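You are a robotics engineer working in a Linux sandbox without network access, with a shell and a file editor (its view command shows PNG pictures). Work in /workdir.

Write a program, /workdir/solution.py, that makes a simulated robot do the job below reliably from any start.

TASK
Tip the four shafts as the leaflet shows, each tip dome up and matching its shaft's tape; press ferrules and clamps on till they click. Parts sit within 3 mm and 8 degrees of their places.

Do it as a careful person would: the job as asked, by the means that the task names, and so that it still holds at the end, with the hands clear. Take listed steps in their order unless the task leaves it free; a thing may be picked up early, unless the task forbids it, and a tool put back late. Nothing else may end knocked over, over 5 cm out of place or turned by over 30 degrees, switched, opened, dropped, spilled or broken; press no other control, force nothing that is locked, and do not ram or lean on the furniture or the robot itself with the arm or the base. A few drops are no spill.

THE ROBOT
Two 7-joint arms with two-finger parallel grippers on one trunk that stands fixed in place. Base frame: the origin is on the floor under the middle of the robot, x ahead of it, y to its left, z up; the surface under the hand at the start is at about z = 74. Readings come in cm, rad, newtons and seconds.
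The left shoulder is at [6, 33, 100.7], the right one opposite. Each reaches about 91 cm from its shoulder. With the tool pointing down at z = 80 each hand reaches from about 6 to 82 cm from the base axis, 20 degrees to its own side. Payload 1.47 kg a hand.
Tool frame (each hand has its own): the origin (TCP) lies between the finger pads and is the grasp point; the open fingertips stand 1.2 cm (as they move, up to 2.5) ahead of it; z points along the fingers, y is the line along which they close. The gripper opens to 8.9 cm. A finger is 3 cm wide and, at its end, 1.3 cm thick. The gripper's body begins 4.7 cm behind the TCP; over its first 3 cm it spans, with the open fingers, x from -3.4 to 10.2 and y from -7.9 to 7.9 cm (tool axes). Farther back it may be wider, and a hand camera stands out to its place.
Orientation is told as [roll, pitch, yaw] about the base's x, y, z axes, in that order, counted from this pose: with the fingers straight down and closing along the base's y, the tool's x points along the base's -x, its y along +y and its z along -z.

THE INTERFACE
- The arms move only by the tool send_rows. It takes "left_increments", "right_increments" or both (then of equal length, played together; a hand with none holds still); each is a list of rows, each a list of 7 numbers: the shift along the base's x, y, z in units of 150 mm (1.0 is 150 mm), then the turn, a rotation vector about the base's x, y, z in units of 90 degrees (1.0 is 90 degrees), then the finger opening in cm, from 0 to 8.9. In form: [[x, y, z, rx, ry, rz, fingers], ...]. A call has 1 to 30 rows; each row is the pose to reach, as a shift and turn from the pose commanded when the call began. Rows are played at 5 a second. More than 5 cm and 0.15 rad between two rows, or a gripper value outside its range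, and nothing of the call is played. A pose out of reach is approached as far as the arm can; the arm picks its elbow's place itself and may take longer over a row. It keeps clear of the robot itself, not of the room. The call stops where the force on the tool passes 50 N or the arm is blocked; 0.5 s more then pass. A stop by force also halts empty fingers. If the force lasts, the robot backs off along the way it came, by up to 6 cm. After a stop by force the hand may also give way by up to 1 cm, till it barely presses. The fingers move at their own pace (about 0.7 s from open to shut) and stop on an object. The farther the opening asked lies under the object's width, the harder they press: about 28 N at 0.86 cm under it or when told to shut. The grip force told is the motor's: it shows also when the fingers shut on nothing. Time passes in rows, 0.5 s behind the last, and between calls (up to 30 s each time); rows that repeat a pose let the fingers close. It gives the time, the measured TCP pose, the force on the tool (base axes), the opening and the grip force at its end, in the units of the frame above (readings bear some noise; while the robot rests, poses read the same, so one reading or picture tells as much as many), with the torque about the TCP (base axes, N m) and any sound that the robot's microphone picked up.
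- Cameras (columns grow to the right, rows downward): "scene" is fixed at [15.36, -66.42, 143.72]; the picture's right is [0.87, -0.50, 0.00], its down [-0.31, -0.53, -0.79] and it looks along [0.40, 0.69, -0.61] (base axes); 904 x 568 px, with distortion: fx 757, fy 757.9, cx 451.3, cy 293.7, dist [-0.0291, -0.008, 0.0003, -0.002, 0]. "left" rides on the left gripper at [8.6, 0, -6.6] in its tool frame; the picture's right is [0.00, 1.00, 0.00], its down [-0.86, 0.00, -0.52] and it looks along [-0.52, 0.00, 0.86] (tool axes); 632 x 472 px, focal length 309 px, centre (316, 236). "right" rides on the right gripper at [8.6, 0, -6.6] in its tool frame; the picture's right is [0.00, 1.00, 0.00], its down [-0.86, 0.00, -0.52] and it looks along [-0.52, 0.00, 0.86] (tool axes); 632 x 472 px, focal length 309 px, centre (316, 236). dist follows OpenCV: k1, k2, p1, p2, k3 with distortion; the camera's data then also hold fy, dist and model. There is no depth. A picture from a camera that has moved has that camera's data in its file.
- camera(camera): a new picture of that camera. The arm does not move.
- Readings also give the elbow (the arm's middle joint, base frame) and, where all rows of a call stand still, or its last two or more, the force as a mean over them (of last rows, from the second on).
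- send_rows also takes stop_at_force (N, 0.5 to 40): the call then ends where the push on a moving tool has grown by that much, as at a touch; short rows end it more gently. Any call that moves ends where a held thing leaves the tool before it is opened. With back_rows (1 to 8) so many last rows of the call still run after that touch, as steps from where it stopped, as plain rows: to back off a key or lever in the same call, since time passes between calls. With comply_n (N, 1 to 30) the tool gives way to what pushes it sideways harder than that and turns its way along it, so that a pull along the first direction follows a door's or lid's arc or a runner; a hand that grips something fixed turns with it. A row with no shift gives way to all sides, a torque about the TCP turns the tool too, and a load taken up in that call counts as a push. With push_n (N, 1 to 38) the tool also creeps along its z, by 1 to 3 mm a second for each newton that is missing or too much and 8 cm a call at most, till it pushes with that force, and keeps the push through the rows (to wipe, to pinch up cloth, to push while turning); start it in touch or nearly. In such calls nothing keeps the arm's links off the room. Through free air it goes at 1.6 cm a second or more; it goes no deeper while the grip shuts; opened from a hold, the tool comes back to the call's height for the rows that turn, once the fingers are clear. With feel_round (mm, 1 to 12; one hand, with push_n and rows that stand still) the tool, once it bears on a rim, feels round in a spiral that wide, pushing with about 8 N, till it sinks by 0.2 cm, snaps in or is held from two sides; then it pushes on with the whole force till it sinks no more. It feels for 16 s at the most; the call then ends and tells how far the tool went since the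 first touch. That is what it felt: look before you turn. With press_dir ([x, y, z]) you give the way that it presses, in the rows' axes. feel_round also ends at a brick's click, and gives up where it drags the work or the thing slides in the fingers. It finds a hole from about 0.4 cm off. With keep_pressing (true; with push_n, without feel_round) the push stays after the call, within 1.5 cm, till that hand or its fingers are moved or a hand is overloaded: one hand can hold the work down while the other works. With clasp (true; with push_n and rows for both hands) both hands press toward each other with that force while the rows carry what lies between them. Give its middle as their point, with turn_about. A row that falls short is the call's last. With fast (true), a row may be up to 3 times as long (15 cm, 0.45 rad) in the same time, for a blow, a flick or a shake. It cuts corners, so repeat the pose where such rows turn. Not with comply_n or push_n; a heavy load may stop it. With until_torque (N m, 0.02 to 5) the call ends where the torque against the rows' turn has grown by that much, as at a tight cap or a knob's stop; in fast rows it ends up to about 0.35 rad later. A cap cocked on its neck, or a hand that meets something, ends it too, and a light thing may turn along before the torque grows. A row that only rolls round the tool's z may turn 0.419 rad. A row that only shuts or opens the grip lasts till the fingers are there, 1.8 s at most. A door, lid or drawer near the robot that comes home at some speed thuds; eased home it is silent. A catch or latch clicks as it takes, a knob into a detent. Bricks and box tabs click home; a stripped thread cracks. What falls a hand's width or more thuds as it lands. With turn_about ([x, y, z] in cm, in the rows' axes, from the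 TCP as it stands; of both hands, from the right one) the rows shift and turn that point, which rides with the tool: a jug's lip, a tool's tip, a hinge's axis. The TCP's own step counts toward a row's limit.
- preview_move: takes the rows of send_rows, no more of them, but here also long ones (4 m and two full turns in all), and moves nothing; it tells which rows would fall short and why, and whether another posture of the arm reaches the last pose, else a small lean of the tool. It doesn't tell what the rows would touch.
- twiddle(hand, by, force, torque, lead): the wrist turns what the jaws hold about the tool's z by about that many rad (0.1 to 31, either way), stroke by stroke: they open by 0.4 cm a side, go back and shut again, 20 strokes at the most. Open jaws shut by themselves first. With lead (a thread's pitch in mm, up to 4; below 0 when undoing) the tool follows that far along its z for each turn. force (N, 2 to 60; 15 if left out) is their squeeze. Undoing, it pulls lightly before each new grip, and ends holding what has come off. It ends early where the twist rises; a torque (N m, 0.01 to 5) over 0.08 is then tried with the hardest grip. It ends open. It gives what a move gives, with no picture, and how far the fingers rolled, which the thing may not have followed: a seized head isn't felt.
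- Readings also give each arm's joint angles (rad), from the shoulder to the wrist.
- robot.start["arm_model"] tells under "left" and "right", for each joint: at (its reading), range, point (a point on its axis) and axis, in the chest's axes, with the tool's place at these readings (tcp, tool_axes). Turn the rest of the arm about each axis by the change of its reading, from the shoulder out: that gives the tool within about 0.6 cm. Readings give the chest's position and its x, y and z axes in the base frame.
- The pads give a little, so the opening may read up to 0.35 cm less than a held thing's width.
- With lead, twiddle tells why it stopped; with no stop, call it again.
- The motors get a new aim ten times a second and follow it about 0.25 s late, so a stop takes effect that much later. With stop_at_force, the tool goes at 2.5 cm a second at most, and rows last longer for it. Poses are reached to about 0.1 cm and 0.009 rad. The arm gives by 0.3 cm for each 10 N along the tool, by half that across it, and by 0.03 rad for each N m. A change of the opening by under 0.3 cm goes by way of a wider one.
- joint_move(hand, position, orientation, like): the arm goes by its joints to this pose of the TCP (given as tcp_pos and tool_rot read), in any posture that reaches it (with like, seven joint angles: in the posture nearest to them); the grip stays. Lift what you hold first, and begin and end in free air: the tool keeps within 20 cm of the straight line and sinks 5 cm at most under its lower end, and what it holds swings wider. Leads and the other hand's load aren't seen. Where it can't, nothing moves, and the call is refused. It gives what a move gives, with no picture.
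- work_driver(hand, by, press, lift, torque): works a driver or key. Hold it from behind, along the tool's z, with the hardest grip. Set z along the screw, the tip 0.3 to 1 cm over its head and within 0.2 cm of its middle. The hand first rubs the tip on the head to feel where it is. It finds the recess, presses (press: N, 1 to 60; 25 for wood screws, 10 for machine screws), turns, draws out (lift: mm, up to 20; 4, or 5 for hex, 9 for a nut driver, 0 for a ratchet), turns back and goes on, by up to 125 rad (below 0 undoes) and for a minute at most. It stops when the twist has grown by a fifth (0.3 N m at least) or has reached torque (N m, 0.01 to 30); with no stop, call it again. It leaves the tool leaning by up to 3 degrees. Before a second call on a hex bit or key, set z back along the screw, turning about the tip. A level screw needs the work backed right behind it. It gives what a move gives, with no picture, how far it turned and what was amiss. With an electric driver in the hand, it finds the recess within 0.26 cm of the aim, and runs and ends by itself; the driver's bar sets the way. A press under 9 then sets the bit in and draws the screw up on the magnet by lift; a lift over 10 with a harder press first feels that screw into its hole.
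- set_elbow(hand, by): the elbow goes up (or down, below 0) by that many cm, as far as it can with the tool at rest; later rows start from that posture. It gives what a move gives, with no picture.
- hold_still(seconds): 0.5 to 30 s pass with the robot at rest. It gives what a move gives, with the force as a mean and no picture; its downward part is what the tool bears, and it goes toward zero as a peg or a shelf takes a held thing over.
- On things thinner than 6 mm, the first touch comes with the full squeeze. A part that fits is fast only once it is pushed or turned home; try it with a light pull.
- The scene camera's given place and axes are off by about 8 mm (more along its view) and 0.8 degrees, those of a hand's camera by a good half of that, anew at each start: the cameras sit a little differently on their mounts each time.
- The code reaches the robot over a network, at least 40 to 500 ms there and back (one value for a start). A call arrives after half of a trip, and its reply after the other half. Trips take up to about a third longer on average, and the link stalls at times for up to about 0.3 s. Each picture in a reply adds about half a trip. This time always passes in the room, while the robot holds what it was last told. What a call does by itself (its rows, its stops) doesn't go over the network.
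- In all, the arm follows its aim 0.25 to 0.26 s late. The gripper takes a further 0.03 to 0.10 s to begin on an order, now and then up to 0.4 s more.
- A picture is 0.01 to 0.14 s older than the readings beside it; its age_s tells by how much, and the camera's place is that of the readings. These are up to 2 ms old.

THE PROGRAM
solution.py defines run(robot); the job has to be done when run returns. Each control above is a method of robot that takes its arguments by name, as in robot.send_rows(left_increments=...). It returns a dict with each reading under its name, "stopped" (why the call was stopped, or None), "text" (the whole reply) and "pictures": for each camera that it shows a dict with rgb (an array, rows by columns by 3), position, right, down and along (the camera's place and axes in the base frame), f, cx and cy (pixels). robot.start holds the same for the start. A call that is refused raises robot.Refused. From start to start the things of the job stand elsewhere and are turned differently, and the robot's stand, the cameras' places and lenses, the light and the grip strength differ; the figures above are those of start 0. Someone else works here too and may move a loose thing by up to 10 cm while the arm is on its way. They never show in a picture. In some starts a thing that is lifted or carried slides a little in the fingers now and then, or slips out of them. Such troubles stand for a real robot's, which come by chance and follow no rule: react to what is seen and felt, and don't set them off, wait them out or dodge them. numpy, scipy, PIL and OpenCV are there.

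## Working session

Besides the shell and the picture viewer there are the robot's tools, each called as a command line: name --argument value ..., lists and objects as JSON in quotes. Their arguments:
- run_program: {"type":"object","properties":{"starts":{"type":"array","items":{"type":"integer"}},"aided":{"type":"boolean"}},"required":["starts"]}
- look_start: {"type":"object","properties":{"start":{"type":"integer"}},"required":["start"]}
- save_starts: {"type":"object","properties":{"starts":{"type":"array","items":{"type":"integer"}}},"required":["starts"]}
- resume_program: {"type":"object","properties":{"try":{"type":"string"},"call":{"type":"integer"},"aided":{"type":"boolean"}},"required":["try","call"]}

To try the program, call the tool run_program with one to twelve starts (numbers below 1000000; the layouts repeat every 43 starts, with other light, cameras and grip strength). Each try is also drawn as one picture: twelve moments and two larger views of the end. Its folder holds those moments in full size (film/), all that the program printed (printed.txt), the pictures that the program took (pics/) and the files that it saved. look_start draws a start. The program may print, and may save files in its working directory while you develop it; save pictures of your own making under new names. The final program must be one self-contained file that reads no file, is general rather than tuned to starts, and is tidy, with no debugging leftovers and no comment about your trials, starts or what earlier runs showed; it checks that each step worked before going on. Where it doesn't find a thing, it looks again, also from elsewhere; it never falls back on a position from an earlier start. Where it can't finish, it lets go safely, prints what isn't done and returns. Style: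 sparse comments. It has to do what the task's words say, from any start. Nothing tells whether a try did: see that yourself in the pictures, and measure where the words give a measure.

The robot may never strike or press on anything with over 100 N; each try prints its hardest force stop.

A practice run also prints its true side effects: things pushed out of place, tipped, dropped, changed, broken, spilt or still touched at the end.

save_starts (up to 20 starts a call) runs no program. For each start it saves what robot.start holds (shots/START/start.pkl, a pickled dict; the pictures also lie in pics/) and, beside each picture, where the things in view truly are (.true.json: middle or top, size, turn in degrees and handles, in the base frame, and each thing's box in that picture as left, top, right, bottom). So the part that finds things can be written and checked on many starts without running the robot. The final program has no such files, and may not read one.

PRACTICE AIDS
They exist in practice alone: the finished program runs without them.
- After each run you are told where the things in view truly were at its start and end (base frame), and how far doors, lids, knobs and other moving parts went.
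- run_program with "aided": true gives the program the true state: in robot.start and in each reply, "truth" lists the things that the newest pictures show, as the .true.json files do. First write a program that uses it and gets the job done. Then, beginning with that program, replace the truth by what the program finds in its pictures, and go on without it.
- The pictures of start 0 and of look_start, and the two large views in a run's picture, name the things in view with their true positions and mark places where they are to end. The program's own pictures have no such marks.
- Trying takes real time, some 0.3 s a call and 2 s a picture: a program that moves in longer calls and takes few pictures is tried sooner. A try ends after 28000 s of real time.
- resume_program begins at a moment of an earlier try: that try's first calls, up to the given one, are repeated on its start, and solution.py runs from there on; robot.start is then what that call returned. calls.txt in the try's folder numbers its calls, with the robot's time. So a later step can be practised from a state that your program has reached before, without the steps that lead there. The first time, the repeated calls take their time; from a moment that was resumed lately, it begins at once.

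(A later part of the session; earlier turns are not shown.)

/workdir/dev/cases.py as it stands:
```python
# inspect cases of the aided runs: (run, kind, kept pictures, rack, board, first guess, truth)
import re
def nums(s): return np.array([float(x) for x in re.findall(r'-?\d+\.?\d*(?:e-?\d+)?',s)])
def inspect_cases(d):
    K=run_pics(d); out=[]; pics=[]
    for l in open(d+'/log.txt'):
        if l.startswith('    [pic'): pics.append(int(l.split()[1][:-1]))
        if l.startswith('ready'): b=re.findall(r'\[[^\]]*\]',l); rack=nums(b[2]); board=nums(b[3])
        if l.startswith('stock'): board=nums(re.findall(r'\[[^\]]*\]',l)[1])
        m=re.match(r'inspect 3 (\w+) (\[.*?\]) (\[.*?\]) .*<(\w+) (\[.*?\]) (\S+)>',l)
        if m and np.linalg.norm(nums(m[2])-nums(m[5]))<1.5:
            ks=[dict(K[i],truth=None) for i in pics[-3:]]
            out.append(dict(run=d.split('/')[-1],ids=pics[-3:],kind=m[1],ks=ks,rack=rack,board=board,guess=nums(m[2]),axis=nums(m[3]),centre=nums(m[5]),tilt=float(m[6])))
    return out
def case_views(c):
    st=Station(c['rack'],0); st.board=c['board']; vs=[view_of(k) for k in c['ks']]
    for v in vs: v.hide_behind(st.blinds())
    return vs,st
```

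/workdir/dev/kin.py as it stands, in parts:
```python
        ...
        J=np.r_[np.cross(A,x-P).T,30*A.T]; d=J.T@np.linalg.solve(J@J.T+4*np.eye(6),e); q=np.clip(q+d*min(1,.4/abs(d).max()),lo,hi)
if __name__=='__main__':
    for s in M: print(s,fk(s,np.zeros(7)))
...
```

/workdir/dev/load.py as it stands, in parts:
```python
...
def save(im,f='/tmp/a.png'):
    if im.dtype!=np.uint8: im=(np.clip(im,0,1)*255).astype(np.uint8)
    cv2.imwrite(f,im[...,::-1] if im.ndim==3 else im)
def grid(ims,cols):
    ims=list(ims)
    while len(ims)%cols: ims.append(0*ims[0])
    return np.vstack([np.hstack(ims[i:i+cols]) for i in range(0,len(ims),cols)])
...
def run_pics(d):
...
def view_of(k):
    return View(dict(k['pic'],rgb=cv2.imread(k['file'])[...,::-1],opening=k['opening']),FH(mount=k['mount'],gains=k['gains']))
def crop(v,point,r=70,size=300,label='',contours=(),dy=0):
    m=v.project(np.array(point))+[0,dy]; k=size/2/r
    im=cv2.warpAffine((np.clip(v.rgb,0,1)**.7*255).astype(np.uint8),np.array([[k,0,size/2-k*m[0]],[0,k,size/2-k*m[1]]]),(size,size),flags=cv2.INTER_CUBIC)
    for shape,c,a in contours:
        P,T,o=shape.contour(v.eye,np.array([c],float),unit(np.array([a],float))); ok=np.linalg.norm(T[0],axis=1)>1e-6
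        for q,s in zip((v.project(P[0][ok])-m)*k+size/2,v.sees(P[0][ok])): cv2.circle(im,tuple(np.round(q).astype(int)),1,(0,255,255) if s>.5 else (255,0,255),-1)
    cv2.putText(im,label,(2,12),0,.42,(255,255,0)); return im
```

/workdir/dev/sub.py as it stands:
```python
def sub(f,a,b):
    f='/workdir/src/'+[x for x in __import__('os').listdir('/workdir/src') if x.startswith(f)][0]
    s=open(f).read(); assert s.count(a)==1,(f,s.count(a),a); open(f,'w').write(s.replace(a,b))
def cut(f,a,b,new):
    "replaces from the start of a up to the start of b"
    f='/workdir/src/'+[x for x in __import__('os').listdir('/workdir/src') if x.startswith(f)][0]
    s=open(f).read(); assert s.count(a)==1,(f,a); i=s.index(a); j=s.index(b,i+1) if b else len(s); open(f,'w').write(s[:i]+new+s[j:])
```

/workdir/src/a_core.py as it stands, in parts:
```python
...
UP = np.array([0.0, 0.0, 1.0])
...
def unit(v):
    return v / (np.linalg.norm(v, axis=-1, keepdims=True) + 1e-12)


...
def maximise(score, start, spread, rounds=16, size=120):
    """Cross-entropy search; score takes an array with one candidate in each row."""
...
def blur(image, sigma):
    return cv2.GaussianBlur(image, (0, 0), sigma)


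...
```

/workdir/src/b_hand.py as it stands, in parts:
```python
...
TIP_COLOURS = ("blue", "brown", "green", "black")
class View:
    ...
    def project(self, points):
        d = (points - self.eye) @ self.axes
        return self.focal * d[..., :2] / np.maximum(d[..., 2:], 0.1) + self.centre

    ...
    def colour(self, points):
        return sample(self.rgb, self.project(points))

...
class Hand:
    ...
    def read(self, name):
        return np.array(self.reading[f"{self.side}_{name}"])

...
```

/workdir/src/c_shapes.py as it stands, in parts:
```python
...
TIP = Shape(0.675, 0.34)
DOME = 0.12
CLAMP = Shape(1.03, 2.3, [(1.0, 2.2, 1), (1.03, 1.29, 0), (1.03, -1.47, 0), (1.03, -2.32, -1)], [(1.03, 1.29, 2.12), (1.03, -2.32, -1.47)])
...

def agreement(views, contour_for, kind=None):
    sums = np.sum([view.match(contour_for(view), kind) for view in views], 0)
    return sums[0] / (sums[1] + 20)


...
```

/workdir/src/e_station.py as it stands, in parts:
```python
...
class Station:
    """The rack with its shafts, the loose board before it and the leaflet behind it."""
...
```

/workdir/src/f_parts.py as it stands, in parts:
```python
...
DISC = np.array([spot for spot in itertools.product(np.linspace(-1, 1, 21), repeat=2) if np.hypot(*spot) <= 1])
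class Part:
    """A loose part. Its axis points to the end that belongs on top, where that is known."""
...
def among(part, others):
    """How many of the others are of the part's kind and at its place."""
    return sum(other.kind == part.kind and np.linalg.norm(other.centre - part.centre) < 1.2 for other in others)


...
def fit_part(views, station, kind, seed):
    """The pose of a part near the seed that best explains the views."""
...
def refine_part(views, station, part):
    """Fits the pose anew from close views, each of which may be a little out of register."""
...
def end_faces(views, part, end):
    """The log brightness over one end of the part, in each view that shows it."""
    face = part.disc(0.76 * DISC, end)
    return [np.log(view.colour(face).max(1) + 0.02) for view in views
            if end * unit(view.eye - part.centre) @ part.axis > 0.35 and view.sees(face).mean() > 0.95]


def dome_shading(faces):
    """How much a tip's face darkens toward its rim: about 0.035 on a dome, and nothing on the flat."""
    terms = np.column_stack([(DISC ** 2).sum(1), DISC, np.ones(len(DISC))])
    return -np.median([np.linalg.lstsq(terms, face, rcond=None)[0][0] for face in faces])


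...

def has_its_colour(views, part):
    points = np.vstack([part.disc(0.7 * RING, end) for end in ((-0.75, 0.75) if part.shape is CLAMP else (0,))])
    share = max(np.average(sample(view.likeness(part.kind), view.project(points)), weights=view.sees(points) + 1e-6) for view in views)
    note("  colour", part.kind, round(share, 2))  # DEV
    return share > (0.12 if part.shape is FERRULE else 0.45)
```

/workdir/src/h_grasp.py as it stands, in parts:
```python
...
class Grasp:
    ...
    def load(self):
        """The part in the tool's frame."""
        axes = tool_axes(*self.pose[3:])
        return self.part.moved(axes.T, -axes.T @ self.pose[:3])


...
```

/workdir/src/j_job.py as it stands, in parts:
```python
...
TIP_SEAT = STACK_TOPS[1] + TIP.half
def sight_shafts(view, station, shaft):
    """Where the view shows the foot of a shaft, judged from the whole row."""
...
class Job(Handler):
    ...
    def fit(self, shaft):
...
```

```bash
cd /workdir; for d in runs/015* runs/017*; do grep -A5 "load ferrule" $d/log.txt | grep "^aim\|rows" | sed 's/^aim \[[^]]*\] \(\[[^]]*\]\).*/\nAIM \1/; s/  rows {.\([a-z_]*\).: \([0-9]*\)[^}]*} [0-9.]* \[[^]]* \([0-9.]*\) *\] \[[^]]* \([-0-9.]*\) *\]/ \1\2 z=\3 F=\4/; s/the .* tool went since the first touch//; s/it sank and bears again, or is held from two sides/sank/' | tr -d '\n' | sed 's/AIM/\nAIM/g' | cut -c1-230; done; grep -n "REACH" -B12 runs/017_start13/log.txt | cut -c1-200
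```

```text
AIM [ 44.33 -10.43  84.49] stop_at_force4 z= F=1.3 [' row 5 : asked'] push_n12 z=83.09 F=-1.4 [': [-0.02, -0.14, -1.31]', 'heard: snap', ' row 2 : sank'] push_n12 z=83.08 F=10.7 []
AIM [44.59 -3.5  84.46] stop_at_force4 z=84.42 F=0.1 [' row 4 : asked'] push_n12 z= F=1.3 [': [-0.1, -0.02, -1.3]', 'heard: snap', ' row 2 : sank'] push_n12 z=83.09 F=12.4 []
AIM [44.24  3.56 84.33] stop_at_force4 z=84.37 F=-0.8 [' row 5 : asked'] push_n12 z=83.12 F=0.2 [': [-0.03, -0.03, -0.07]', 'heard: snap', ' row 2 : sank'] push_n12 z=83.11 F=12.8 []
AIM [44.17 10.46 84.47] push_n12 z=83.19 F=0.2 [': [0.04, 0.01, -0.07]', 'heard: snap', ' row 2 : sank'] push_n12 z=83.19 F= []

AIM [ 54.3  -10.59  84.7 ] stop_at_force4 z=83.28 F=1.1 [' row 10 : asked'] push_n12 z= F=-0.7 [': [-0.05, 0.0, -0.18]', 'heard: snap', ' row 2 : sank'] push_n12 z=82.78 F=10.2 []
AIM [54.33 -3.55 84.46] stop_at_force4 z= F=0.2 [' row 5 : asked'] push_n12 z=83.05 F=0.2 [': [-0.15, 0.05, -1.28]', 'heard: snap', ' row 2 : sank'] push_n12 z=82.87 F=9.8 []
AIM [54.42  3.43 84.37] stop_at_force4 z=84.55 F=0.6 [' row 4 : asked'] push_n12 z=82.96 F=-0.6 [': [-0.17, 0.09, -1.4]', 'heard: snap', ' row 2 : sank'] push_n12 z= F=10.9 []
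AIM [54.53 10.55 84.3 ] stop_at_force4 z=84.41 F=-0.7 [' row 4 : asked'] push_n12 z= F=0.3 [': [-0.04, -0.01, -0.14]', 'heard: snap', ' row 2 : sank'] push_n12 z=83.07 F=9.8 []

AIM [ 54.36 -10.39  84.47] stop_at_force4 z=84.54 F=-0.6 [' row 5 : asked'] push_n12 z=83.02 F= [': [-0.03, -0.31, -1.39]', 'heard: snap', ' row 2 : sank'] push_n12 z= F=11.6 []
AIM [54.24 -3.44 84.45] stop_at_force4 z=84.68 F=0.1 [' row 4 : asked'] push_n12 z=83.24 F= [': [-0.34, -0.16, -1.37]', 'heard: snap', ' row 2 : sank'] push_n12 z=83.22 F=12.8 []
AIM [54.54  3.32 84.37] stop_at_force4 z=83.03 F=0.2 ['heard: snap', ' row 10 : asked'] push_n12 z=83.02 F=12.9 []
AIM [54.42 10.49 84.3 ] stop_at_force4 z=83.11 F=-1.3 ['heard: snap', ' row 10 : asked'] push_n12 z= F=12.5 []

AIM [ 49.21 -15.56  84.43] stop_at_force4 z=83.12 F=-2.3 ['heard: snap', ' row 10 : asked'] push_n12 z= F=9.8 []
AIM [49.37 -8.46 84.4 ] stop_at_force4 z=84.32 F=-0.8 [' row 6 : asked'] push_n12 z=83.11 F=0.4 [': [-0.04, -0.02, -0.09]', 'heard: snap', ' row 2 : sank'] push_n12 z=83.08 F=11.9 []
AIM [49.37 -1.5  84.22] stop_at_force4 z=84.41 F=0.5 [' row 5 : asked'] push_n12 z=83.11 F=0.6 [': [-0.08, -0.09, -1.3]', 'heard: snap', ' row 2 : sank'] push_n12 z=83.09 F=13.4 []
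AIM [49.38  5.45 84.39] stop_at_force4 z=83.07 F=-0.6 ['heard: snap', ' row 10 : asked'] push_n12 z=83.05 F=12.9 []

AIM [ 64.2  -10.6   84.52] stop_at_force4 z=84.31 F=-0.1 [' row 7 : asked'] push_n12 z=82.21 F=0.9 [': [0.09, 0.02, -0.96]', 'heard: snap', ' row 2 : sank'] push_n12 z=82.21 F=11.5 []
AIM [64.23 -3.52 84.47] push_n12 z=82.12 F=1.1 [': [0.09, 0.01, -1.0]', 'heard: snap', ' row 2 : sank'] push_n12 z=82.12 F=11.9 []
AIM [64.52  3.23 83.92] stop_at_force4 z=84.54 F=0.3 [' row 3 : asked'] push_n12 z=84.01 F=0.7 [': [0.2, 0.29, -0.55]', ' row 2 : sank'] push_n16 z=83.52 F=10.4 []
AIM [64.09  3.43 84.28] stop_at_force4 z=83.94 F=1.1 [' row 7 : asked'] push_n12 z=82.16 F=0.1 [': [-1.02, 0.07, -1.66]', ' row 2 : sank'] push_n16 z=82.14 F=15.5 []
AIM [64.16  3.44 84.34] stop_at_force4 z=84.17 F=1.3 [' row 7 : asked'] push_n12 z=83.33 F=1.7 [': [-0.63, -0.08, -0.63]', ' row 2 : sank'] push_n16 z=83.32 F=17.2 []
AIM [64.35  3.49 84.34] stop_at_force4 z=84.59 F=0.4 [' row 5 : asked'] push_n12 z=83.23 F=1.7 [': [-0.05, 0.01, -0.09]', 'heard: snap', ' row 2 : sank'] push_n12 z=82.99 F=9.8 []
AIM [64.34 10.47 84.4 ] stop_at_force4 z=83.08 F=0.6 ['heard: snap', ' row 10 : asked'] push_n12 z=82.9 F=10.1 []

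AIM [ 50.27 -15.58  84.37] stop_at_force4 z=83.01 F=-0.6 ['heard: snap', ' row 10 : asked'] push_n12 z= F=11.8 []
AIM [49.22 -8.58 84.38] stop_at_force4 z=83.05 F=-0.4 ['heard: snap', ' row 10 : asked'] push_n12 z=82.84 F=8.9 []
AIM [49.4  -1.58 84.4 ] stop_at_force4 z=84.57 F=0.5 [' row 5 : asked'] push_n12 z=83.04 F=0.9 [': [-0.19, -0.03, -1.32]', 'heard: snap', ' row 2 : sank'] push_n12 z=83.03 F=11.4 []
AIM [49.72  5.51 84.42] stop_at_force4 z=83.26 F=-1.2 ['heard: snap', ' row 10 : asked'] push_n12 z=83.01 F=10.8 []

AIM [63.36 -0.55 84.26] stop_at_force4 z=83.22 F=-1.3 ['heard: snap', ' row 10 : asked'] push_n12 z= F=12.7 []
AIM [63.91  6.45 84.38] stop_at_force4 z= F=0.2 [' row 5 : asked'] push_n12 z=83.06 F=0.3 [': [-0.09, 0.06, -1.24]', 'heard: snap', ' row 2 : sank'] push_n12 z=83.04 F=11.2 []
AIM [64.52 13.53 84.87] stop_at_force4 z=84.78 F=-0.1 [' row 5 : asked'] push_n12 z=83.52 F=0.6 [': [-0.01, -0.05, -0.09]', 'heard: snap', ' row 2 : sank'] push_n12 z=83.45 F=10.7 []
AIM [64.19 20.34 84.36] stop_at_force4 z=84.38 F=0.2 [' row 5 : asked'] push_n12 z=83.03 F=0.4 [': [-0.1, 0.04, -1.25]', 'heard: snap', ' row 2 : sank'] push_n12 z=82.95 F=11.7 []

AIM [ 44.26 -10.54  84.29] stop_at_force4 z= F=-2.3 ['heard: snap', ' row 10 : asked'] push_n12 z= F=9.2 []
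AIM [44.45 -3.54 84.42] stop_at_force4 z=83.28 F=0.1 ['heard: snap', ' row 10 : asked'] push_n12 z= F=11.7 []
AIM [44.36  3.5  84.36] stop_at_force4 z=84.47 F=0.5 [' row 5 : asked'] push_n12 z=82.82 F=-0.1 [': [-0.05, -0.07, -1.54]', 'heard: snap', ' row 2 : sank'] push_n12 z=82.29 F=9.5 []
AIM [44.31 10.51 84.37] stop_at_force4 z=84.36 F=0.2 [' row 5 : asked'] push_n12 z=82.48 F=-0.9 [': [-0.1, -0.08, -1.94]', 'heard: snap', ' row 2 : sank'] push_n12 z=82.11 F=10.3 []
34-   clamp [52.88 14.07 76.17] 0 0.55? 
35-   clamp [ 51.39 -15.02  76.09] 0 0.56? 
36-   blue [44.92  7.18 75.15] 0 0.74?
37-===== 0 0 48.5
38-    [pic 14] [  68.09    1.67   87.85 -105.    -15.  ] [0.846, 0.918, -0.688, 1.152, 0.817, 1.147, -1.211]
39-  preview [  68.96    4.92   82.69 -285.     20.  ] right hand would fall short: row 3, 4, 5 (row 3: the arm is stretched; short by 0.5 cm and 0.314 rad; another posture of the arm reaches the last
40-    [pic 15] [  68.09    1.67   87.85 -105.    -15.  ] [0.843, 0.92, -0.686, 1.141, 0.817, 1.152, -1.206]
41-  preview [  68.96    4.92   82.69 -285.     20.  ] right hand would fall short: row 3, 4, 5 (row 3: the arm is stretched; short by 0.5 cm and 0.297 rad; another posture of the arm reaches the last
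42-    [pic 16] [  68.09    1.67   87.85 -105.    -15.  ] [0.843, 0.922, -0.686, 1.14, 0.815, 1.152, -1.204]
43-  top votes ferrule [-0.04  0.21  0.98] [5.45]
44-inspect 3 ferrule [68.62  3.75 75.14] [-0.04  0.21  0.98] 12 0.85 True <white [68.6, 4.0, 74.9] 0>
45-  colour ferrule 1.0
46:REACH no way to grip the ferrule
```

```bash
cd /workdir; cat > /tmp/d7.py <<'E'
exec(open('/workdir/dev/load.py').read())
d='/workdir/runs/018_start17'
K=run_pics(d); ims=[]
for i,s in ((4,0),(8,2)):
    v=view_of(K[i]); c=np.array([64.3,10+(-10.5,-3.5,3.5,10.5)[s],82.0])
    im=crop(v,c,30,750); k=750/60; print(k*309/((c-v.eye)@v.axes[:,2]),v.eye,[t for t in K[i]['truth'] if 'cue' in t['name']])
    ims.append(im[::-1,::-1])
save(grid(ims,2))
E
python3 /tmp/d7.py
```

```text
434.4546802155241 [55.37 -0.46 83.21] []
397.5900843091909 [54.66 12.55 83.34] []
```

View /tmp/a.png

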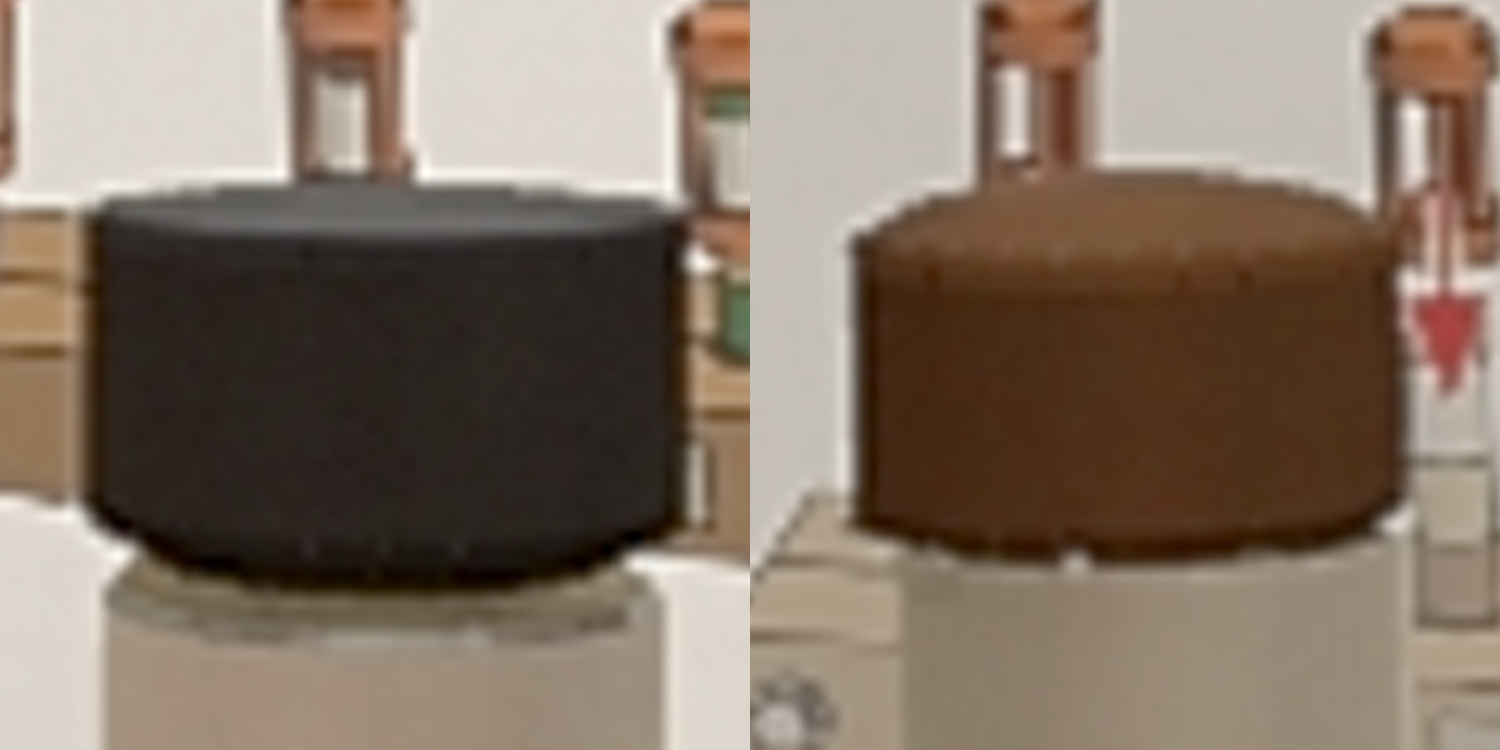

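```bash
cd /workdir; cp -r src /tmp/src_v3; cat > /tmp/e1.py <<'E'
exec(open('/workdir/dev/sub.py').read())
sub('c_','DOME = 0.12','DOME = 0.18')
sub('c_','''def agreement(views''','''def tip_profile(eye, centres, axes):
    """The outline of tips whose domes lie toward their axes, seen from the side."""
    sight, ball = unit(centres - eye), (TIP.radius ** 2 + DOME ** 2) / (2 * DOME)
    beside = unit(np.cross(axes, sight))
    up, across, ends = np.cross(sight, beside), TIP.radius * np.cos(np.linspace(0, np.pi, 17)), []
    for end in (1, -1):
        middle = centres + end * TIP.half * axes
        rise = np.abs((unit(middle - eye) * axes).sum(1, keepdims=True))
        bulge = rise * np.sqrt(TIP.radius ** 2 - across ** 2)
        if end > 0:
            bulge = np.maximum(bulge, np.sqrt(ball ** 2 - across ** 2) - (ball - DOME) * np.sqrt(1 - rise ** 2))
        ends.append(middle[:, None] + end * (across[:, None] * beside[:, None] + bulge[..., None] * up[:, None]))
    walls = [np.linspace(first[:, -1], second[:, 0], 6, axis=1)[:, 1:-1] for first, second in (ends, ends[::-1])]
    corners = np.concatenate([ends[0], walls[0], ends[1], walls[1]], 1)
    steps = np.roll(corners, -1, 1) - corners
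    return corners + steps / 2, steps, np.ones(corners.shape[:2])


def agreement(views''')
cut('f_','def dome_shading','def has_its_colour','''def roughness(faces):
    """How uneven an end looks beyond a smooth shading: about 0.01 if it is closed, and 0.1 if it is open."""
    terms = np.column_stack([DISC, np.ones(len(DISC))])
    return np.median([np.median(np.abs(face - terms @ np.linalg.lstsq(terms, face, rcond=None)[0])) for face in faces])


def dome_shading(faces):
    """How much a tip's face darkens toward its rim: about 0.035 on a dome, and next to nothing on the flat."""
    terms = np.column_stack([(DISC ** 2).sum(1), DISC, np.ones(len(DISC))])
    return -np.median([np.linalg.lstsq(terms, face, rcond=None)[0][0] for face in faces])


def dome_profile(view, tip):
    """How much better a side view agrees with a dome toward the tip's axis than with one at its other end."""
    def best(end):
        def score(changes):
            contour = tip_profile(view.eye, tip.centre + changes[:, :3], unit(end * tip.axis + changes[:, 3:]))
            return agreement([view], lambda _: contour, tip.kind) - 0.002 * ((changes / spread) ** 2).sum(1)

        return max(maximise(score, [*(slid * tip.axis), 0, 0, 0], spread, 12)[1] for slid in (-0.15, 0, 0.15))

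    spread = np.repeat([0.15, 0.06], 3)
    scores = best(1), best(-1)  # DEV
    note("  profile", np.array(scores), round(unit(view.eye - tip.centre) @ tip.axis, 2))  # DEV
    return best(1) - best(-1)


def find_top(views, part, before):
    """Turns the part's axis to the end that belongs on top: a tip's dome, or the closed end of the others."""
    votes = [0.8 * before.axis @ part.axis] if before.known_way and among(part, [before]) else []
    for end in (1, -1):
        faces = end_faces(views, part, end)
        if faces and part.shape is not TIP:
            votes.append(end * np.log(0.045 / (roughness(faces) + 1e-3)))
        elif faces and end * part.axis[2] > 0.5:
            votes.append(end * np.clip((dome_shading(faces) - 0.008) / 0.012, -1, 1))
    if part.shape is TIP:
        votes += [dome_profile(view, part) / 0.03 for view in views if abs(unit(view.eye - part.centre) @ part.axis) < 0.25]
    note("  top votes", part.kind, part.axis, np.array(votes))  # DEV
    part.known_way = abs(sum(votes)) > 0.5
    if (sum(votes) if votes else part.axis @ before.axis) < 0:
        part.axis = -part.axis


''')
E
python3 /tmp/e1.py; cat > /tmp/d8.py <<'E'
exec(open('/workdir/dev/load.py').read()); exec(open('/workdir/dev/cases.py').read())
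def note(*a): print(*a)
d='/workdir/runs/018_start17'
K=run_pics(d); st=Station(np.array([64.4,9.9,74]),0); st.stacks=[2]*4
for sign in (1,-1):
  tp=tip_profile
  if sign<0: tip_profile=lambda *a,tp=tp:(lambda c:(c[0],c[1],-c[2]))(tp(*a))
  for i,s in ((0,0),(1,0),(2,0),(3,0),(4,0),(7,2),(8,2)):
    v=view_of(K[i]); t=time.time()
    tip=Part(['black','green','brown'][s],sight_shafts(v,st,s)+TIP_SEAT*UP,UP,0)
    print(i,s,tip.centre,round(dome_profile(v,tip),3),round(time.time()-t,1))
E
OMP_NUM_THREADS=1 python3 /tmp/d8.py | paste - - -
```

```text
  shafts [-0.15  0.17 -0.15] 0.48	  profile [0.72 0.72] 0.26	0 0 [64.25 -0.43 81.94] 0.002 0.7
  shafts [-0.08 -0.01 -0.29] 0.46	  profile [0.69 0.7 ] 0.17	1 0 [64.32 -0.61 81.8 ] -0.015 0.6
  shafts [-0.15  0.14 -0.  ] 0.46	  profile [0.69 0.74] 0.12	2 0 [64.25 -0.46 82.09] -0.049 0.6
  shafts [-0.19  0.15  0.02] 0.47	  profile [0.7  0.75] 0.15	3 0 [64.21 -0.45 82.11] -0.053 0.6
  shafts [-0.17  0.07 -0.07] 0.53	  profile [0.71 0.76] 0.13	4 0 [64.23 -0.53 82.02] -0.043 0.6
  shafts [-0.13  0.05 -0.03] 0.47	  profile [0.83 0.82] 0.14	7 2 [64.27 13.45 82.06] 0.014 0.6
  shafts [-0.08  0.03 -0.04] 0.44	  profile [0.82 0.79] 0.13	8 2 [64.32 13.43 82.05] 0.033 0.6
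  shafts [-0.15  0.16 -0.15] 0.48	  profile [0.36 0.37] 0.26	0 0 [64.25 -0.44 81.94] -0.011 0.6
  shafts [-0.09 -0.02 -0.29] 0.46	  profile [0.38 0.39] 0.17	1 0 [64.31 -0.62 81.8 ] -0.004 0.6
  shafts [-0.12  0.13 -0.21] 0.46	  profile [0.36 0.37] 0.14	2 0 [64.28 -0.47 81.88] -0.007 0.6
  shafts [-0.19  0.15  0.03] 0.47	  profile [0.37 0.39] 0.15	3 0 [64.21 -0.45 82.12] -0.018 0.6
  shafts [-0.17  0.07 -0.07] 0.53	  profile [0.43 0.46] 0.13	4 0 [64.23 -0.53 82.02] -0.026 0.6
  shafts [-0.13  0.05 -0.03] 0.47	  profile [0.37 0.37] 0.14	7 2 [64.27 13.45 82.06] 0.006 0.6
  shafts [-0.07  0.03 -0.04] 0.44	  profile [0.38 0.36] 0.13	8 2 [64.33 13.43 82.05] 0.019 0.6
```

```bash
cd /workdir; cat > /tmp/e2.py <<'E'
exec(open('/workdir/dev/sub.py').read())
cut('c_','def tip_profile','def agreement','''def tip_profile(eye, centres, axes):
    """The edges of tips whose domes lie toward their axes, seen from the side."""
    sight, ball = unit(centres - eye), (TIP.radius ** 2 + DOME ** 2) / (2 * DOME)
    beside = unit(np.cross(axes, sight))[:, None]
    up, angles, ends = np.cross(sight[:, None], beside), np.linspace(0, np.pi, 17)[:, None], []
    across, deep = TIP.radius * np.cos(angles), TIP.radius * np.sin(angles)
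    for end in (1, -1):
        middle = centres + end * TIP.half * axes
        rise = np.abs((unit(middle - eye) * axes).sum(1))[:, None, None]
        dome = np.sqrt(ball ** 2 - across ** 2) - (ball - DOME) * np.sqrt(1 - rise ** 2)
        ends.append(middle[:, None] + end * (across * beside + np.maximum(rise * deep, dome * (end > 0)) * up))
    walls = [np.linspace(first[:, -1], second[:, 0], 6, axis=1)[:, 1:] for first, second in (ends, ends[::-1])]
    outline = np.concatenate([ends[0], walls[0], ends[1][:, 1:], walls[1]], 1)
    facing = centres - TIP.half * np.sign((sight * axes).sum(1, keepdims=True)) * axes
    rim = facing[:, None] + across * beside + deep * np.cross(axes[:, None], beside)
    pieces = [((line[:, 1:] + line[:, :-1]) / 2, np.diff(line, axis=1), np.full(line[:, 1:, 0].shape, side)) for line, side in ((outline, 1), (rim, 0))]
    return [np.concatenate(column, 1) for column in zip(*pieces)]


''')
E
python3 /tmp/e2.py; sed -i 's/for sign in (1,-1)/for sign in (1,)/' /tmp/d8.py; OMP_NUM_THREADS=1 python3 /tmp/d8.py | paste - - -
```

```text
  shafts [-0.15  0.17 -0.15] 0.48	  profile [0.66 0.67] 0.26	0 0 [64.25 -0.43 81.94] -0.007 0.8
  shafts [-0.08 -0.01 -0.29] 0.46	  profile [0.64 0.67] 0.17	1 0 [64.32 -0.61 81.8 ] -0.028 0.9
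  shafts [-0.15  0.14 -0.  ] 0.46	  profile [0.62 0.71] 0.12	2 0 [64.25 -0.46 82.09] -0.093 0.8
  shafts [-0.19  0.15  0.02] 0.47	  profile [0.63 0.7 ] 0.15	3 0 [64.21 -0.45 82.11] -0.071 0.9
  shafts [-0.17  0.07 -0.07] 0.53	  profile [0.65 0.72] 0.13	4 0 [64.23 -0.53 82.02] -0.069 0.8
  shafts [-0.13  0.05 -0.03] 0.47	  profile [0.74 0.73] 0.14	7 2 [64.27 13.45 82.06] 0.007 0.8
  shafts [-0.08  0.03 -0.04] 0.44	  profile [0.72 0.71] 0.13	8 2 [64.32 13.43 82.05] 0.014 0.8
```

```bash
cd /workdir; cat > /tmp/d9.py <<'E'
exec(open('/workdir/dev/load.py').read()); exec(open('/workdir/dev/cases.py').read())
d='/workdir/runs/018_start17'
K=run_pics(d); st=Station(np.array([64.4,9.9,74]),0); st.stacks=[2]*4; ims=[]
def show(view,tip,r=30,size=450):
  out=[]
  for end in (1,-1):
    spread = np.repeat([0.15, 0.06], 3)
    def score(changes):
        contour = tip_profile(view.eye, tip.centre + changes[:, :3], unit(end * tip.axis + changes[:, 3:]))
        return agreement([view], lambda _: contour, tip.kind) - 0.002 * ((changes / spread) ** 2).sum(1)
    c,val=max((maximise(score, [*(slid * tip.axis), 0, 0, 0], spread, 12) for slid in (-0.15, 0, 0.15)),key=lambda f:f[1])
    im=crop(view,tip.centre,r,size,f'{end} {val:.3f} {c}'); m=view.project(tip.centre)
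    for q in view.project(tip_profile(view.eye,tip.centre+c[None,:3],unit(end*tip.axis+c[None,3:]))[0][0]): cv2.circle(im,tuple(np.round((q-m)*size/2/r+size/2).astype(int)),2,(0,255,255),-1)
    out.append(im)
  return out
if __name__=='__main__':
  for i,s in ((2,0),(7,2),(8,2)):
    v=view_of(K[i]); ims+=show(v,Part(['black','green','brown'][s],sight_shafts(v,st,s)+TIP_SEAT*UP,UP,0))
  save(grid(ims[::2]+ims[1::2],3))
E
OMP_NUM_THREADS=1 python3 /tmp/d9.py
```

```text
(no output)
```

View /tmp/a.png

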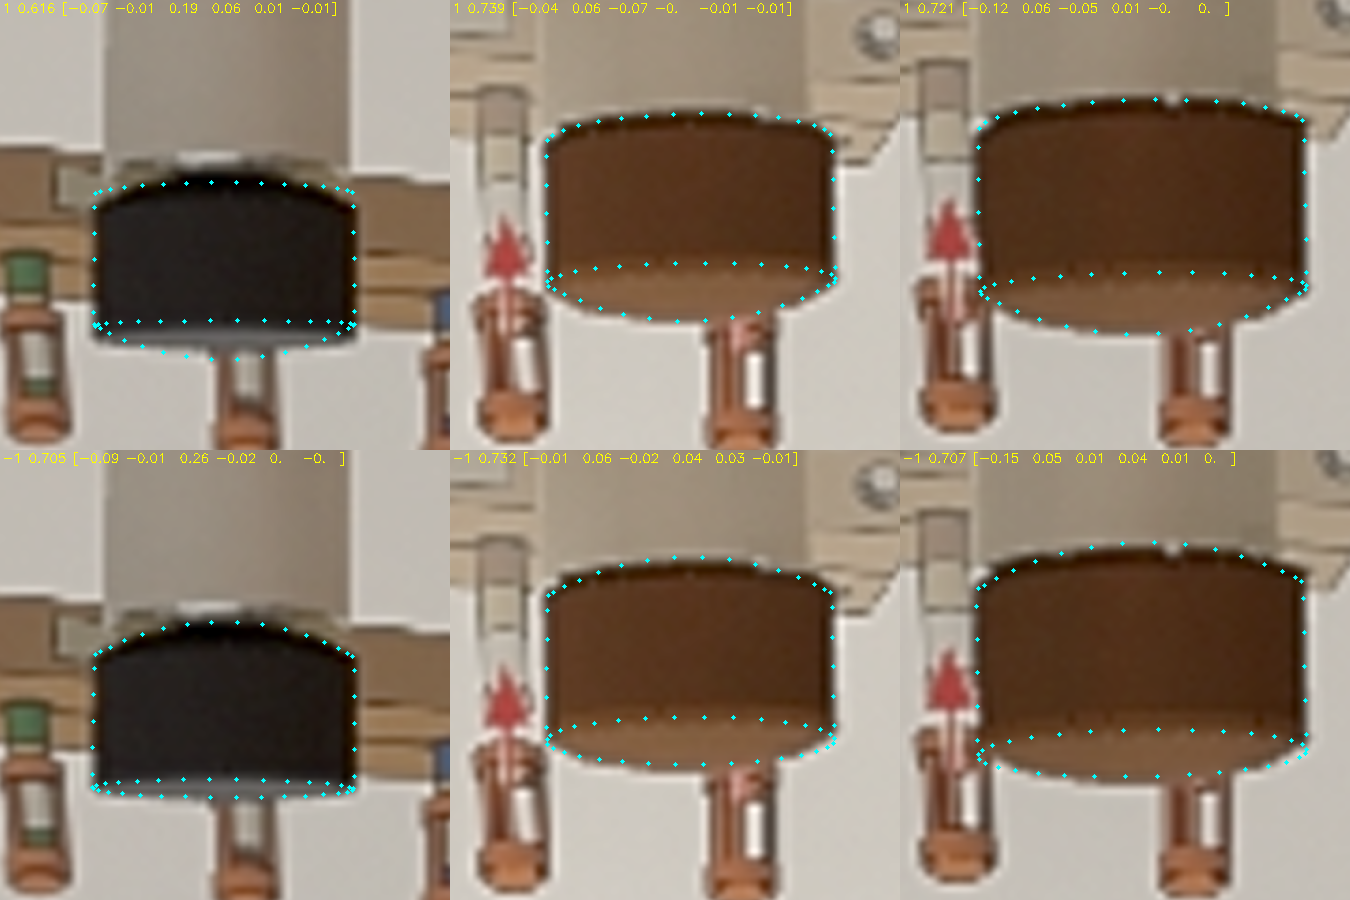

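```bash
cd /workdir; cat > /tmp/d10.py <<'E'
exec(open('/workdir/dev/load.py').read()); exec(open('/workdir/dev/cases.py').read())
d='/workdir/runs/018_start17'
K=run_pics(d); ims=[]
for i,s in enumerate((0,0,0,0,0,1,1,2,2)):
    v=view_of(K[i]); foot=np.array([64.3,10+(-10.5,-3.5,3.5,10.5)[s],74])
    t=unit((v.eye-foot)*[1,1,0]); b=np.cross(UP,t); hs=np.arange(9,2.4,-1/130); ws=np.arange(-1,1,1/70)
    P=foot+hs[:,None,None]*UP+ws[None,:,None]*b+np.sqrt(np.maximum(.64**2-ws**2,0))[None,:,None]*t
    im=(np.clip(v.colour(P),0,1)**.7*255).astype(np.uint8).copy()
    for h in (3,4.2,5.7,5.87,7.75,8.43): cv2.line(im,(0,int((9-h)*130)),(25,int((9-h)*130)),(0,255,255))
    ims.append(im)
    col=blur(v.colour(P[:,55:85]).mean(1,keepdims=True).astype(np.float32),3)[:,0]; g=np.linalg.norm(np.gradient(col,axis=0),axis=1)
    from scipy.signal import find_peaks
    print(i,s,hs[find_peaks(g,height=.004,distance=10)[0]][::-1])
save(grid(ims,9))
E
OMP_NUM_THREADS=1 python3 /tmp/d10.py
```

```text
0 0 [2.47 2.55 2.73 4.15 4.22 5.59 5.67 7.52 7.59 7.76 8.41 8.74 8.95]
1 0 [2.5  2.75 2.88 4.18 5.61 5.72 7.52 7.59 7.78 8.42 8.61 8.69 8.82]
2 0 [2.57 2.65 2.78 2.91 4.23 5.68 5.79 7.59 7.67 7.83 8.49 8.61 8.82 8.92]
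3 0 [2.48 2.6  2.74 2.85 4.18 5.64 5.75 7.61 7.72 7.82 8.48 8.62 8.8  8.98]
4 0 [3.22 4.1  5.55 5.66 7.54 7.62 7.71 8.38 8.5  8.71 8.78 8.95]
5 1 [3.16 4.01 5.46 5.58 7.42 7.62]
6 1 [3.32 4.23 5.68 5.81 7.64 7.9 ]
7 2 [2.55 2.64 2.79 2.9  4.23 5.67 5.78 7.62 7.71 8.35 8.58]
8 2 [2.57 2.68 2.82 2.93 4.25 5.68 5.8  7.63 7.72 8.36 8.57 8.95]
```

View /tmp/a.png

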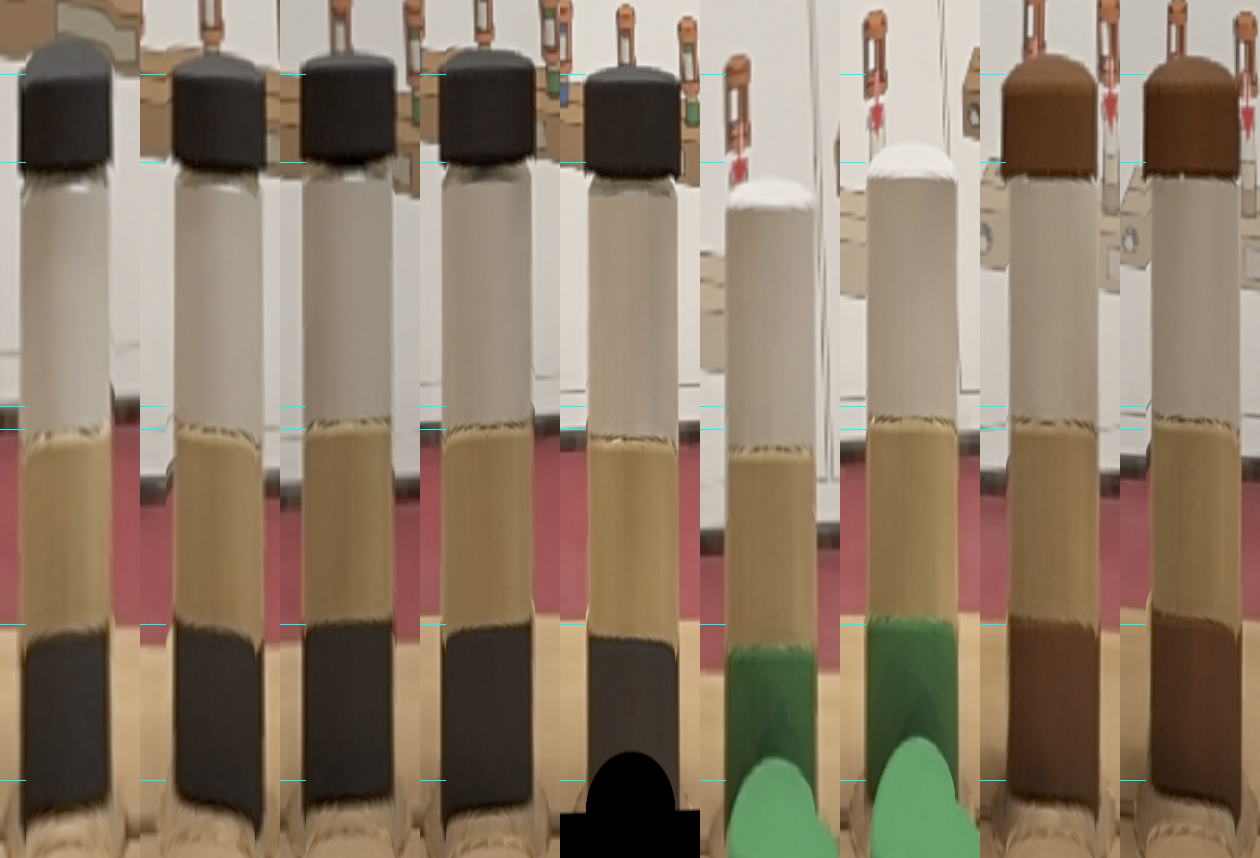

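```bash
cd /workdir; cat > /tmp/e3.py <<'E'
exec(open('/workdir/dev/sub.py').read())
cut('f_','def dome_profile','def find_top','''def dome_profile(view, tip):
    """How much better a side view agrees with a dome toward the tip's axis than with one at its other end."""
    def best(end):
        def score(changes):
            contour = tip_profile(view.eye, tip.centre + changes[:, :3], unit(end * tip.axis + np.outer(changes[:, 3], beside)))
            return agreement([view], lambda _: contour, tip.kind) - 0.002 * ((changes / spread) ** 2).sum(1)

        return max(maximise(score, [*(slid * tip.axis), 0], spread, 12)[1] for slid in (-0.15, 0, 0.15))

    beside, spread = unit(np.cross(tip.axis, view.eye - tip.centre)), np.array([0.15, 0.15, 0.15, 0.06])
    scores = best(1), best(-1)  # DEV
    note("  profile", np.array(scores), round(scores[0] - scores[1], 3), round(unit(view.eye - tip.centre) @ tip.axis, 2))  # DEV
    return best(1) - best(-1)


''')
E
python3 /tmp/e3.py; OMP_NUM_THREADS=1 python3 /tmp/d8.py | paste - - -
cat > /tmp/d11.py <<'E'
exec(open('/workdir/dev/load.py').read()); exec(open('/workdir/dev/cases.py').read())
def note(*a): print(*a)
ims=[]
for d in sorted(glob.glob('/workdir/runs/01[57]_*')):
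    for c in inspect_cases(d):
        if c['kind'] in TIP_COLOURS and 80<c['tilt']<100:
            vs,st=case_views(c); p=refine_part(vs,st,fit_part(vs,st,c['kind'],c['centre'])); print(d,c['ids'],p.axis,p.score)
            for v in vs:
                r=unit(v.eye-p.centre)@p.axis; e=dome_profile(v,p) if abs(r)<.3 else 0
                im=crop(v,p.centre,30,200,f'{r:.2f} {e:.3f}'); a=(v.project(p.centre+p.axis)-v.project(p.centre))*200/60+100; cv2.circle(im,tuple(a.astype(int)),4,(255,255,0),-1); ims.append(im)
save(grid(ims,6))
E
OMP_NUM_THREADS=1 python3 /tmp/d11.py
```

```text
  shafts [-0.15  0.17 -0.15] 0.48	  profile [0.66 0.67] -0.008 0.26	0 0 [64.25 -0.43 81.94] -0.008 0.8
  shafts [-0.09 -0.01 -0.01] 0.45	  profile [0.63 0.67] -0.038 0.15	1 0 [64.31 -0.61 82.08] -0.039 0.8
  shafts [-0.12  0.13 -0.21] 0.46	  profile [0.6 0.7] -0.097 0.14	2 0 [64.28 -0.47 81.88] -0.097 0.8
  shafts [-0.19  0.15  0.03] 0.47	  profile [0.61 0.7 ] -0.082 0.15	3 0 [64.21 -0.45 82.12] -0.081 0.8
  shafts [-0.17  0.07 -0.07] 0.53	  profile [0.61 0.71] -0.098 0.13	4 0 [64.23 -0.53 82.02] -0.098 0.8
  shafts [-0.13  0.05 -0.03] 0.47	  profile [0.74 0.72] 0.019 0.14	7 2 [64.27 13.45 82.06] 0.019 0.8
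  shafts [-0.08  0.03 -0.04] 0.44	  profile [0.72 0.69] 0.027 0.13	8 2 [64.32 13.43 82.05] 0.027 0.8
/workdir/runs/015_start27 [139, 140, 141] [ 0.99 -0.11 -0.02] 0.6811290949071217
  profile [0.6  0.61] -0.009 -0.09
/workdir/runs/015_start4 [193, 194, 195] [-1.   -0.01 -0.02] 0.6165851743576136
/workdir/runs/015_start4 [198, 199, 200] [ 1.   -0.02 -0.02] 0.6364271518265163
  profile [0.59 0.6 ] -0.013 0.23
  profile [0.55 0.56] -0.011 0.25
/workdir/runs/015_start4 [203, 204, 205] [ 1.   -0.06  0.  ] 0.6119639341248632
  profile [0.58 0.58] 0.004 -0.26
/workdir/runs/015_start4 [208, 209, 210] [-0.9  -0.44 -0.  ] 0.7270476838147979
/workdir/runs/015_start4 [213, 214, 215] [ 1. -0.  0.] 0.6143502139929904
  profile [0.57 0.57] 0.004 -0.26
/workdir/runs/017_start14 [69, 70, 71] [ 1.    0.   -0.01] 0.5209664760532957
  profile [0.43 0.42] 0.007 -0.19
/workdir/runs/017_start14 [82, 83, 84] [-1.    0.07 -0.  ] 0.590635471449
  profile [0.51 0.51] 0.003 -0.23
```

View /tmp/a.png

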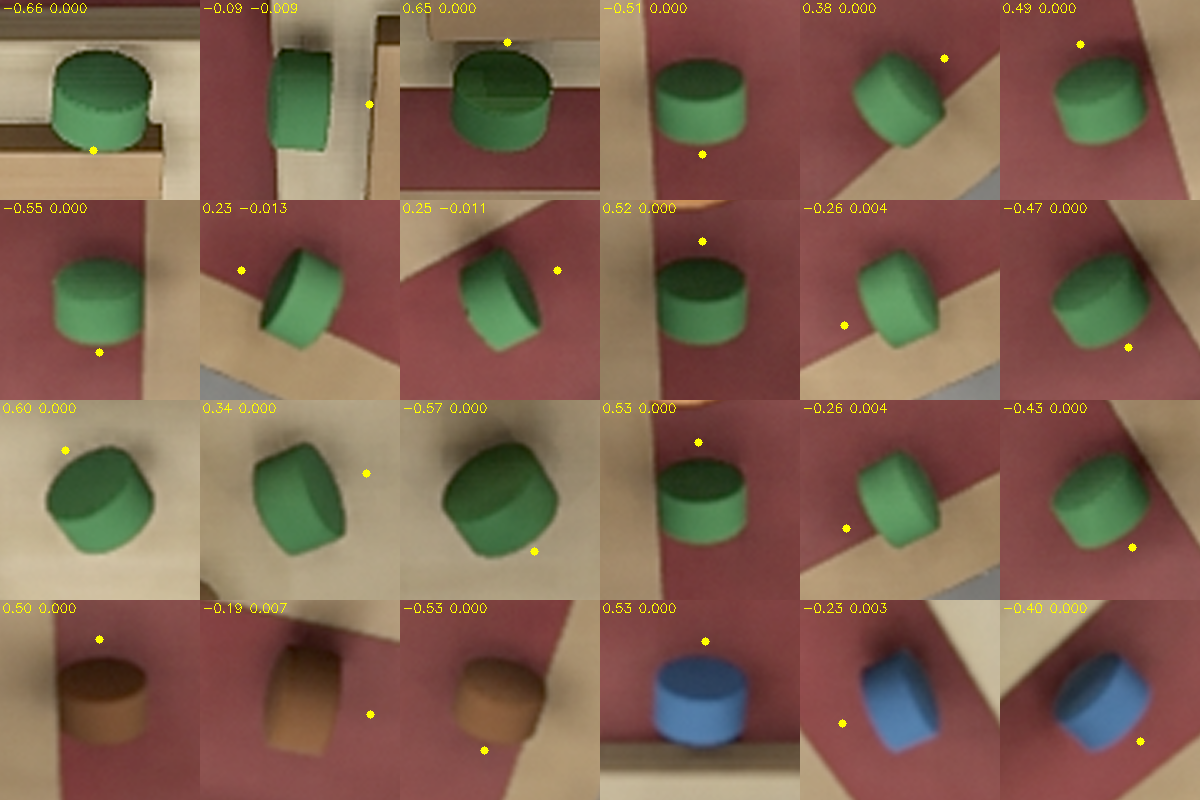

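```bash
cd /workdir; cat > /tmp/e4.py <<'E'
exec(open('/workdir/dev/sub.py').read())
cut('c_','def tip_profile','def agreement','')
cut('f_','def dome_profile','def find_top','''def bulge(view, tip, end):
    """How far one end of a tip bulges in a side view, beyond the curve that a flat end would show."""
    middle, across = tip.centre + end * TIP.half * tip.axis, np.linspace(-0.8, 0.8, 21)
    sight = unit(middle - view.eye)
    base = middle + np.outer(TIP.radius * across, unit(np.cross(end * tip.axis, sight)))

    def score(arcs):
        line = base + (arcs @ [np.ones(21), across, 0.8 - across ** 2])[..., None] * end * tip.axis
        contour = (line[:, 1:] + line[:, :-1]) / 2, -np.diff(line, axis=1), np.ones((len(arcs), 20))
        return agreement([view], lambda _: contour, tip.kind) - (np.maximum(np.abs(arcs - [0, 0, 0.1]) - [0.3, 0.1, 0.13], 0)).sum(1)

    arc, value = max((maximise(score, [out, 0, 0.1], [0.06, 0.03, 0.06], 12) for out in (-0.2, -0.07, 0.07, 0.2)), key=lambda fit: fit[1])
    note("  bulge", end, arc, round(value, 2), round(sight @ tip.axis, 2))  # DEV
    return arc[2] - 0.42 * abs(sight @ tip.axis)


def dome_profile(view, tip):
    """About 1 if a side view shows the dome toward the tip's axis, and -1 if at its other end."""
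    return (bulge(view, tip, 1) - bulge(view, tip, -1)) / 0.12


''')
sub('f_','dome_profile(view, part) / 0.03','dome_profile(view, part)')
E
python3 /tmp/e4.py; OMP_NUM_THREADS=1 python3 /tmp/d8.py | paste - - - -; OMP_NUM_THREADS=1 python3 /tmp/d11.py
```

```text
/workdir/runs/015_start27 [139, 140, 141] [ 0.99 -0.11 -0.02] 0.6811290949071217
  bulge 1 [ 0.06 -0.    0.05] 0.51 0.11
  bulge -1 [-0.   -0.    0.15] 0.4 0.07
/workdir/runs/015_start4 [193, 194, 195] [-1.   -0.01 -0.01] 0.6163900588289896
/workdir/runs/015_start4 [198, 199, 200] [ 1.   -0.02 -0.02] 0.6365376984473268
  bulge 1 [0.04 0.   0.12] 0.37 -0.22
  bulge -1 [ 0.05 -0.    0.22] 0.43 -0.26
  bulge 1 [0.05 0.02 0.12] 0.37 -0.22
  bulge -1 [0.05 0.02 0.23] 0.42 -0.26
/workdir/runs/015_start4 [203, 204, 205] [-1.    0.06  0.  ] 0.6129915322135749
  bulge 1 [ 0.02 -0.01  0.23] 0.39 -0.24
  bulge -1 [ 0.07 -0.01  0.22] 0.43 -0.28
/workdir/runs/015_start4 [208, 209, 210] [0.9  0.44 0.  ] 0.7268024653771648
/workdir/runs/015_start4 [213, 214, 215] [-1.  0. -0.] 0.6141662869869382
  bulge 1 [ 0.02 -0.01  0.21] 0.37 -0.24
  bulge -1 [ 0.08 -0.01  0.21] 0.43 -0.28
/workdir/runs/017_start14 [69, 70, 71] [ 1.    0.01 -0.  ] 0.5210422968999194
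  bulge 1 [ 0.07 -0.01  0.16] 0.35 0.21
  bulge -1 [0.02 0.01 0.15] 0.35 0.17
/workdir/runs/017_start14 [82, 83, 84] [-1.    0.08  0.  ] 0.590203616635985
  bulge 1 [-0.    0.05  0.22] 0.41 0.24
  bulge -1 [-0.03 -0.04  0.18] 0.34 0.2Traceback (most recent call last):
  File "/tmp/d8.py", line 6, in <module>
    tp=tip_profile
       ^^^^^^^^^^^
NameError: name 'tip_profile' is not defined. Did you mean: 'dome_profile'?
```

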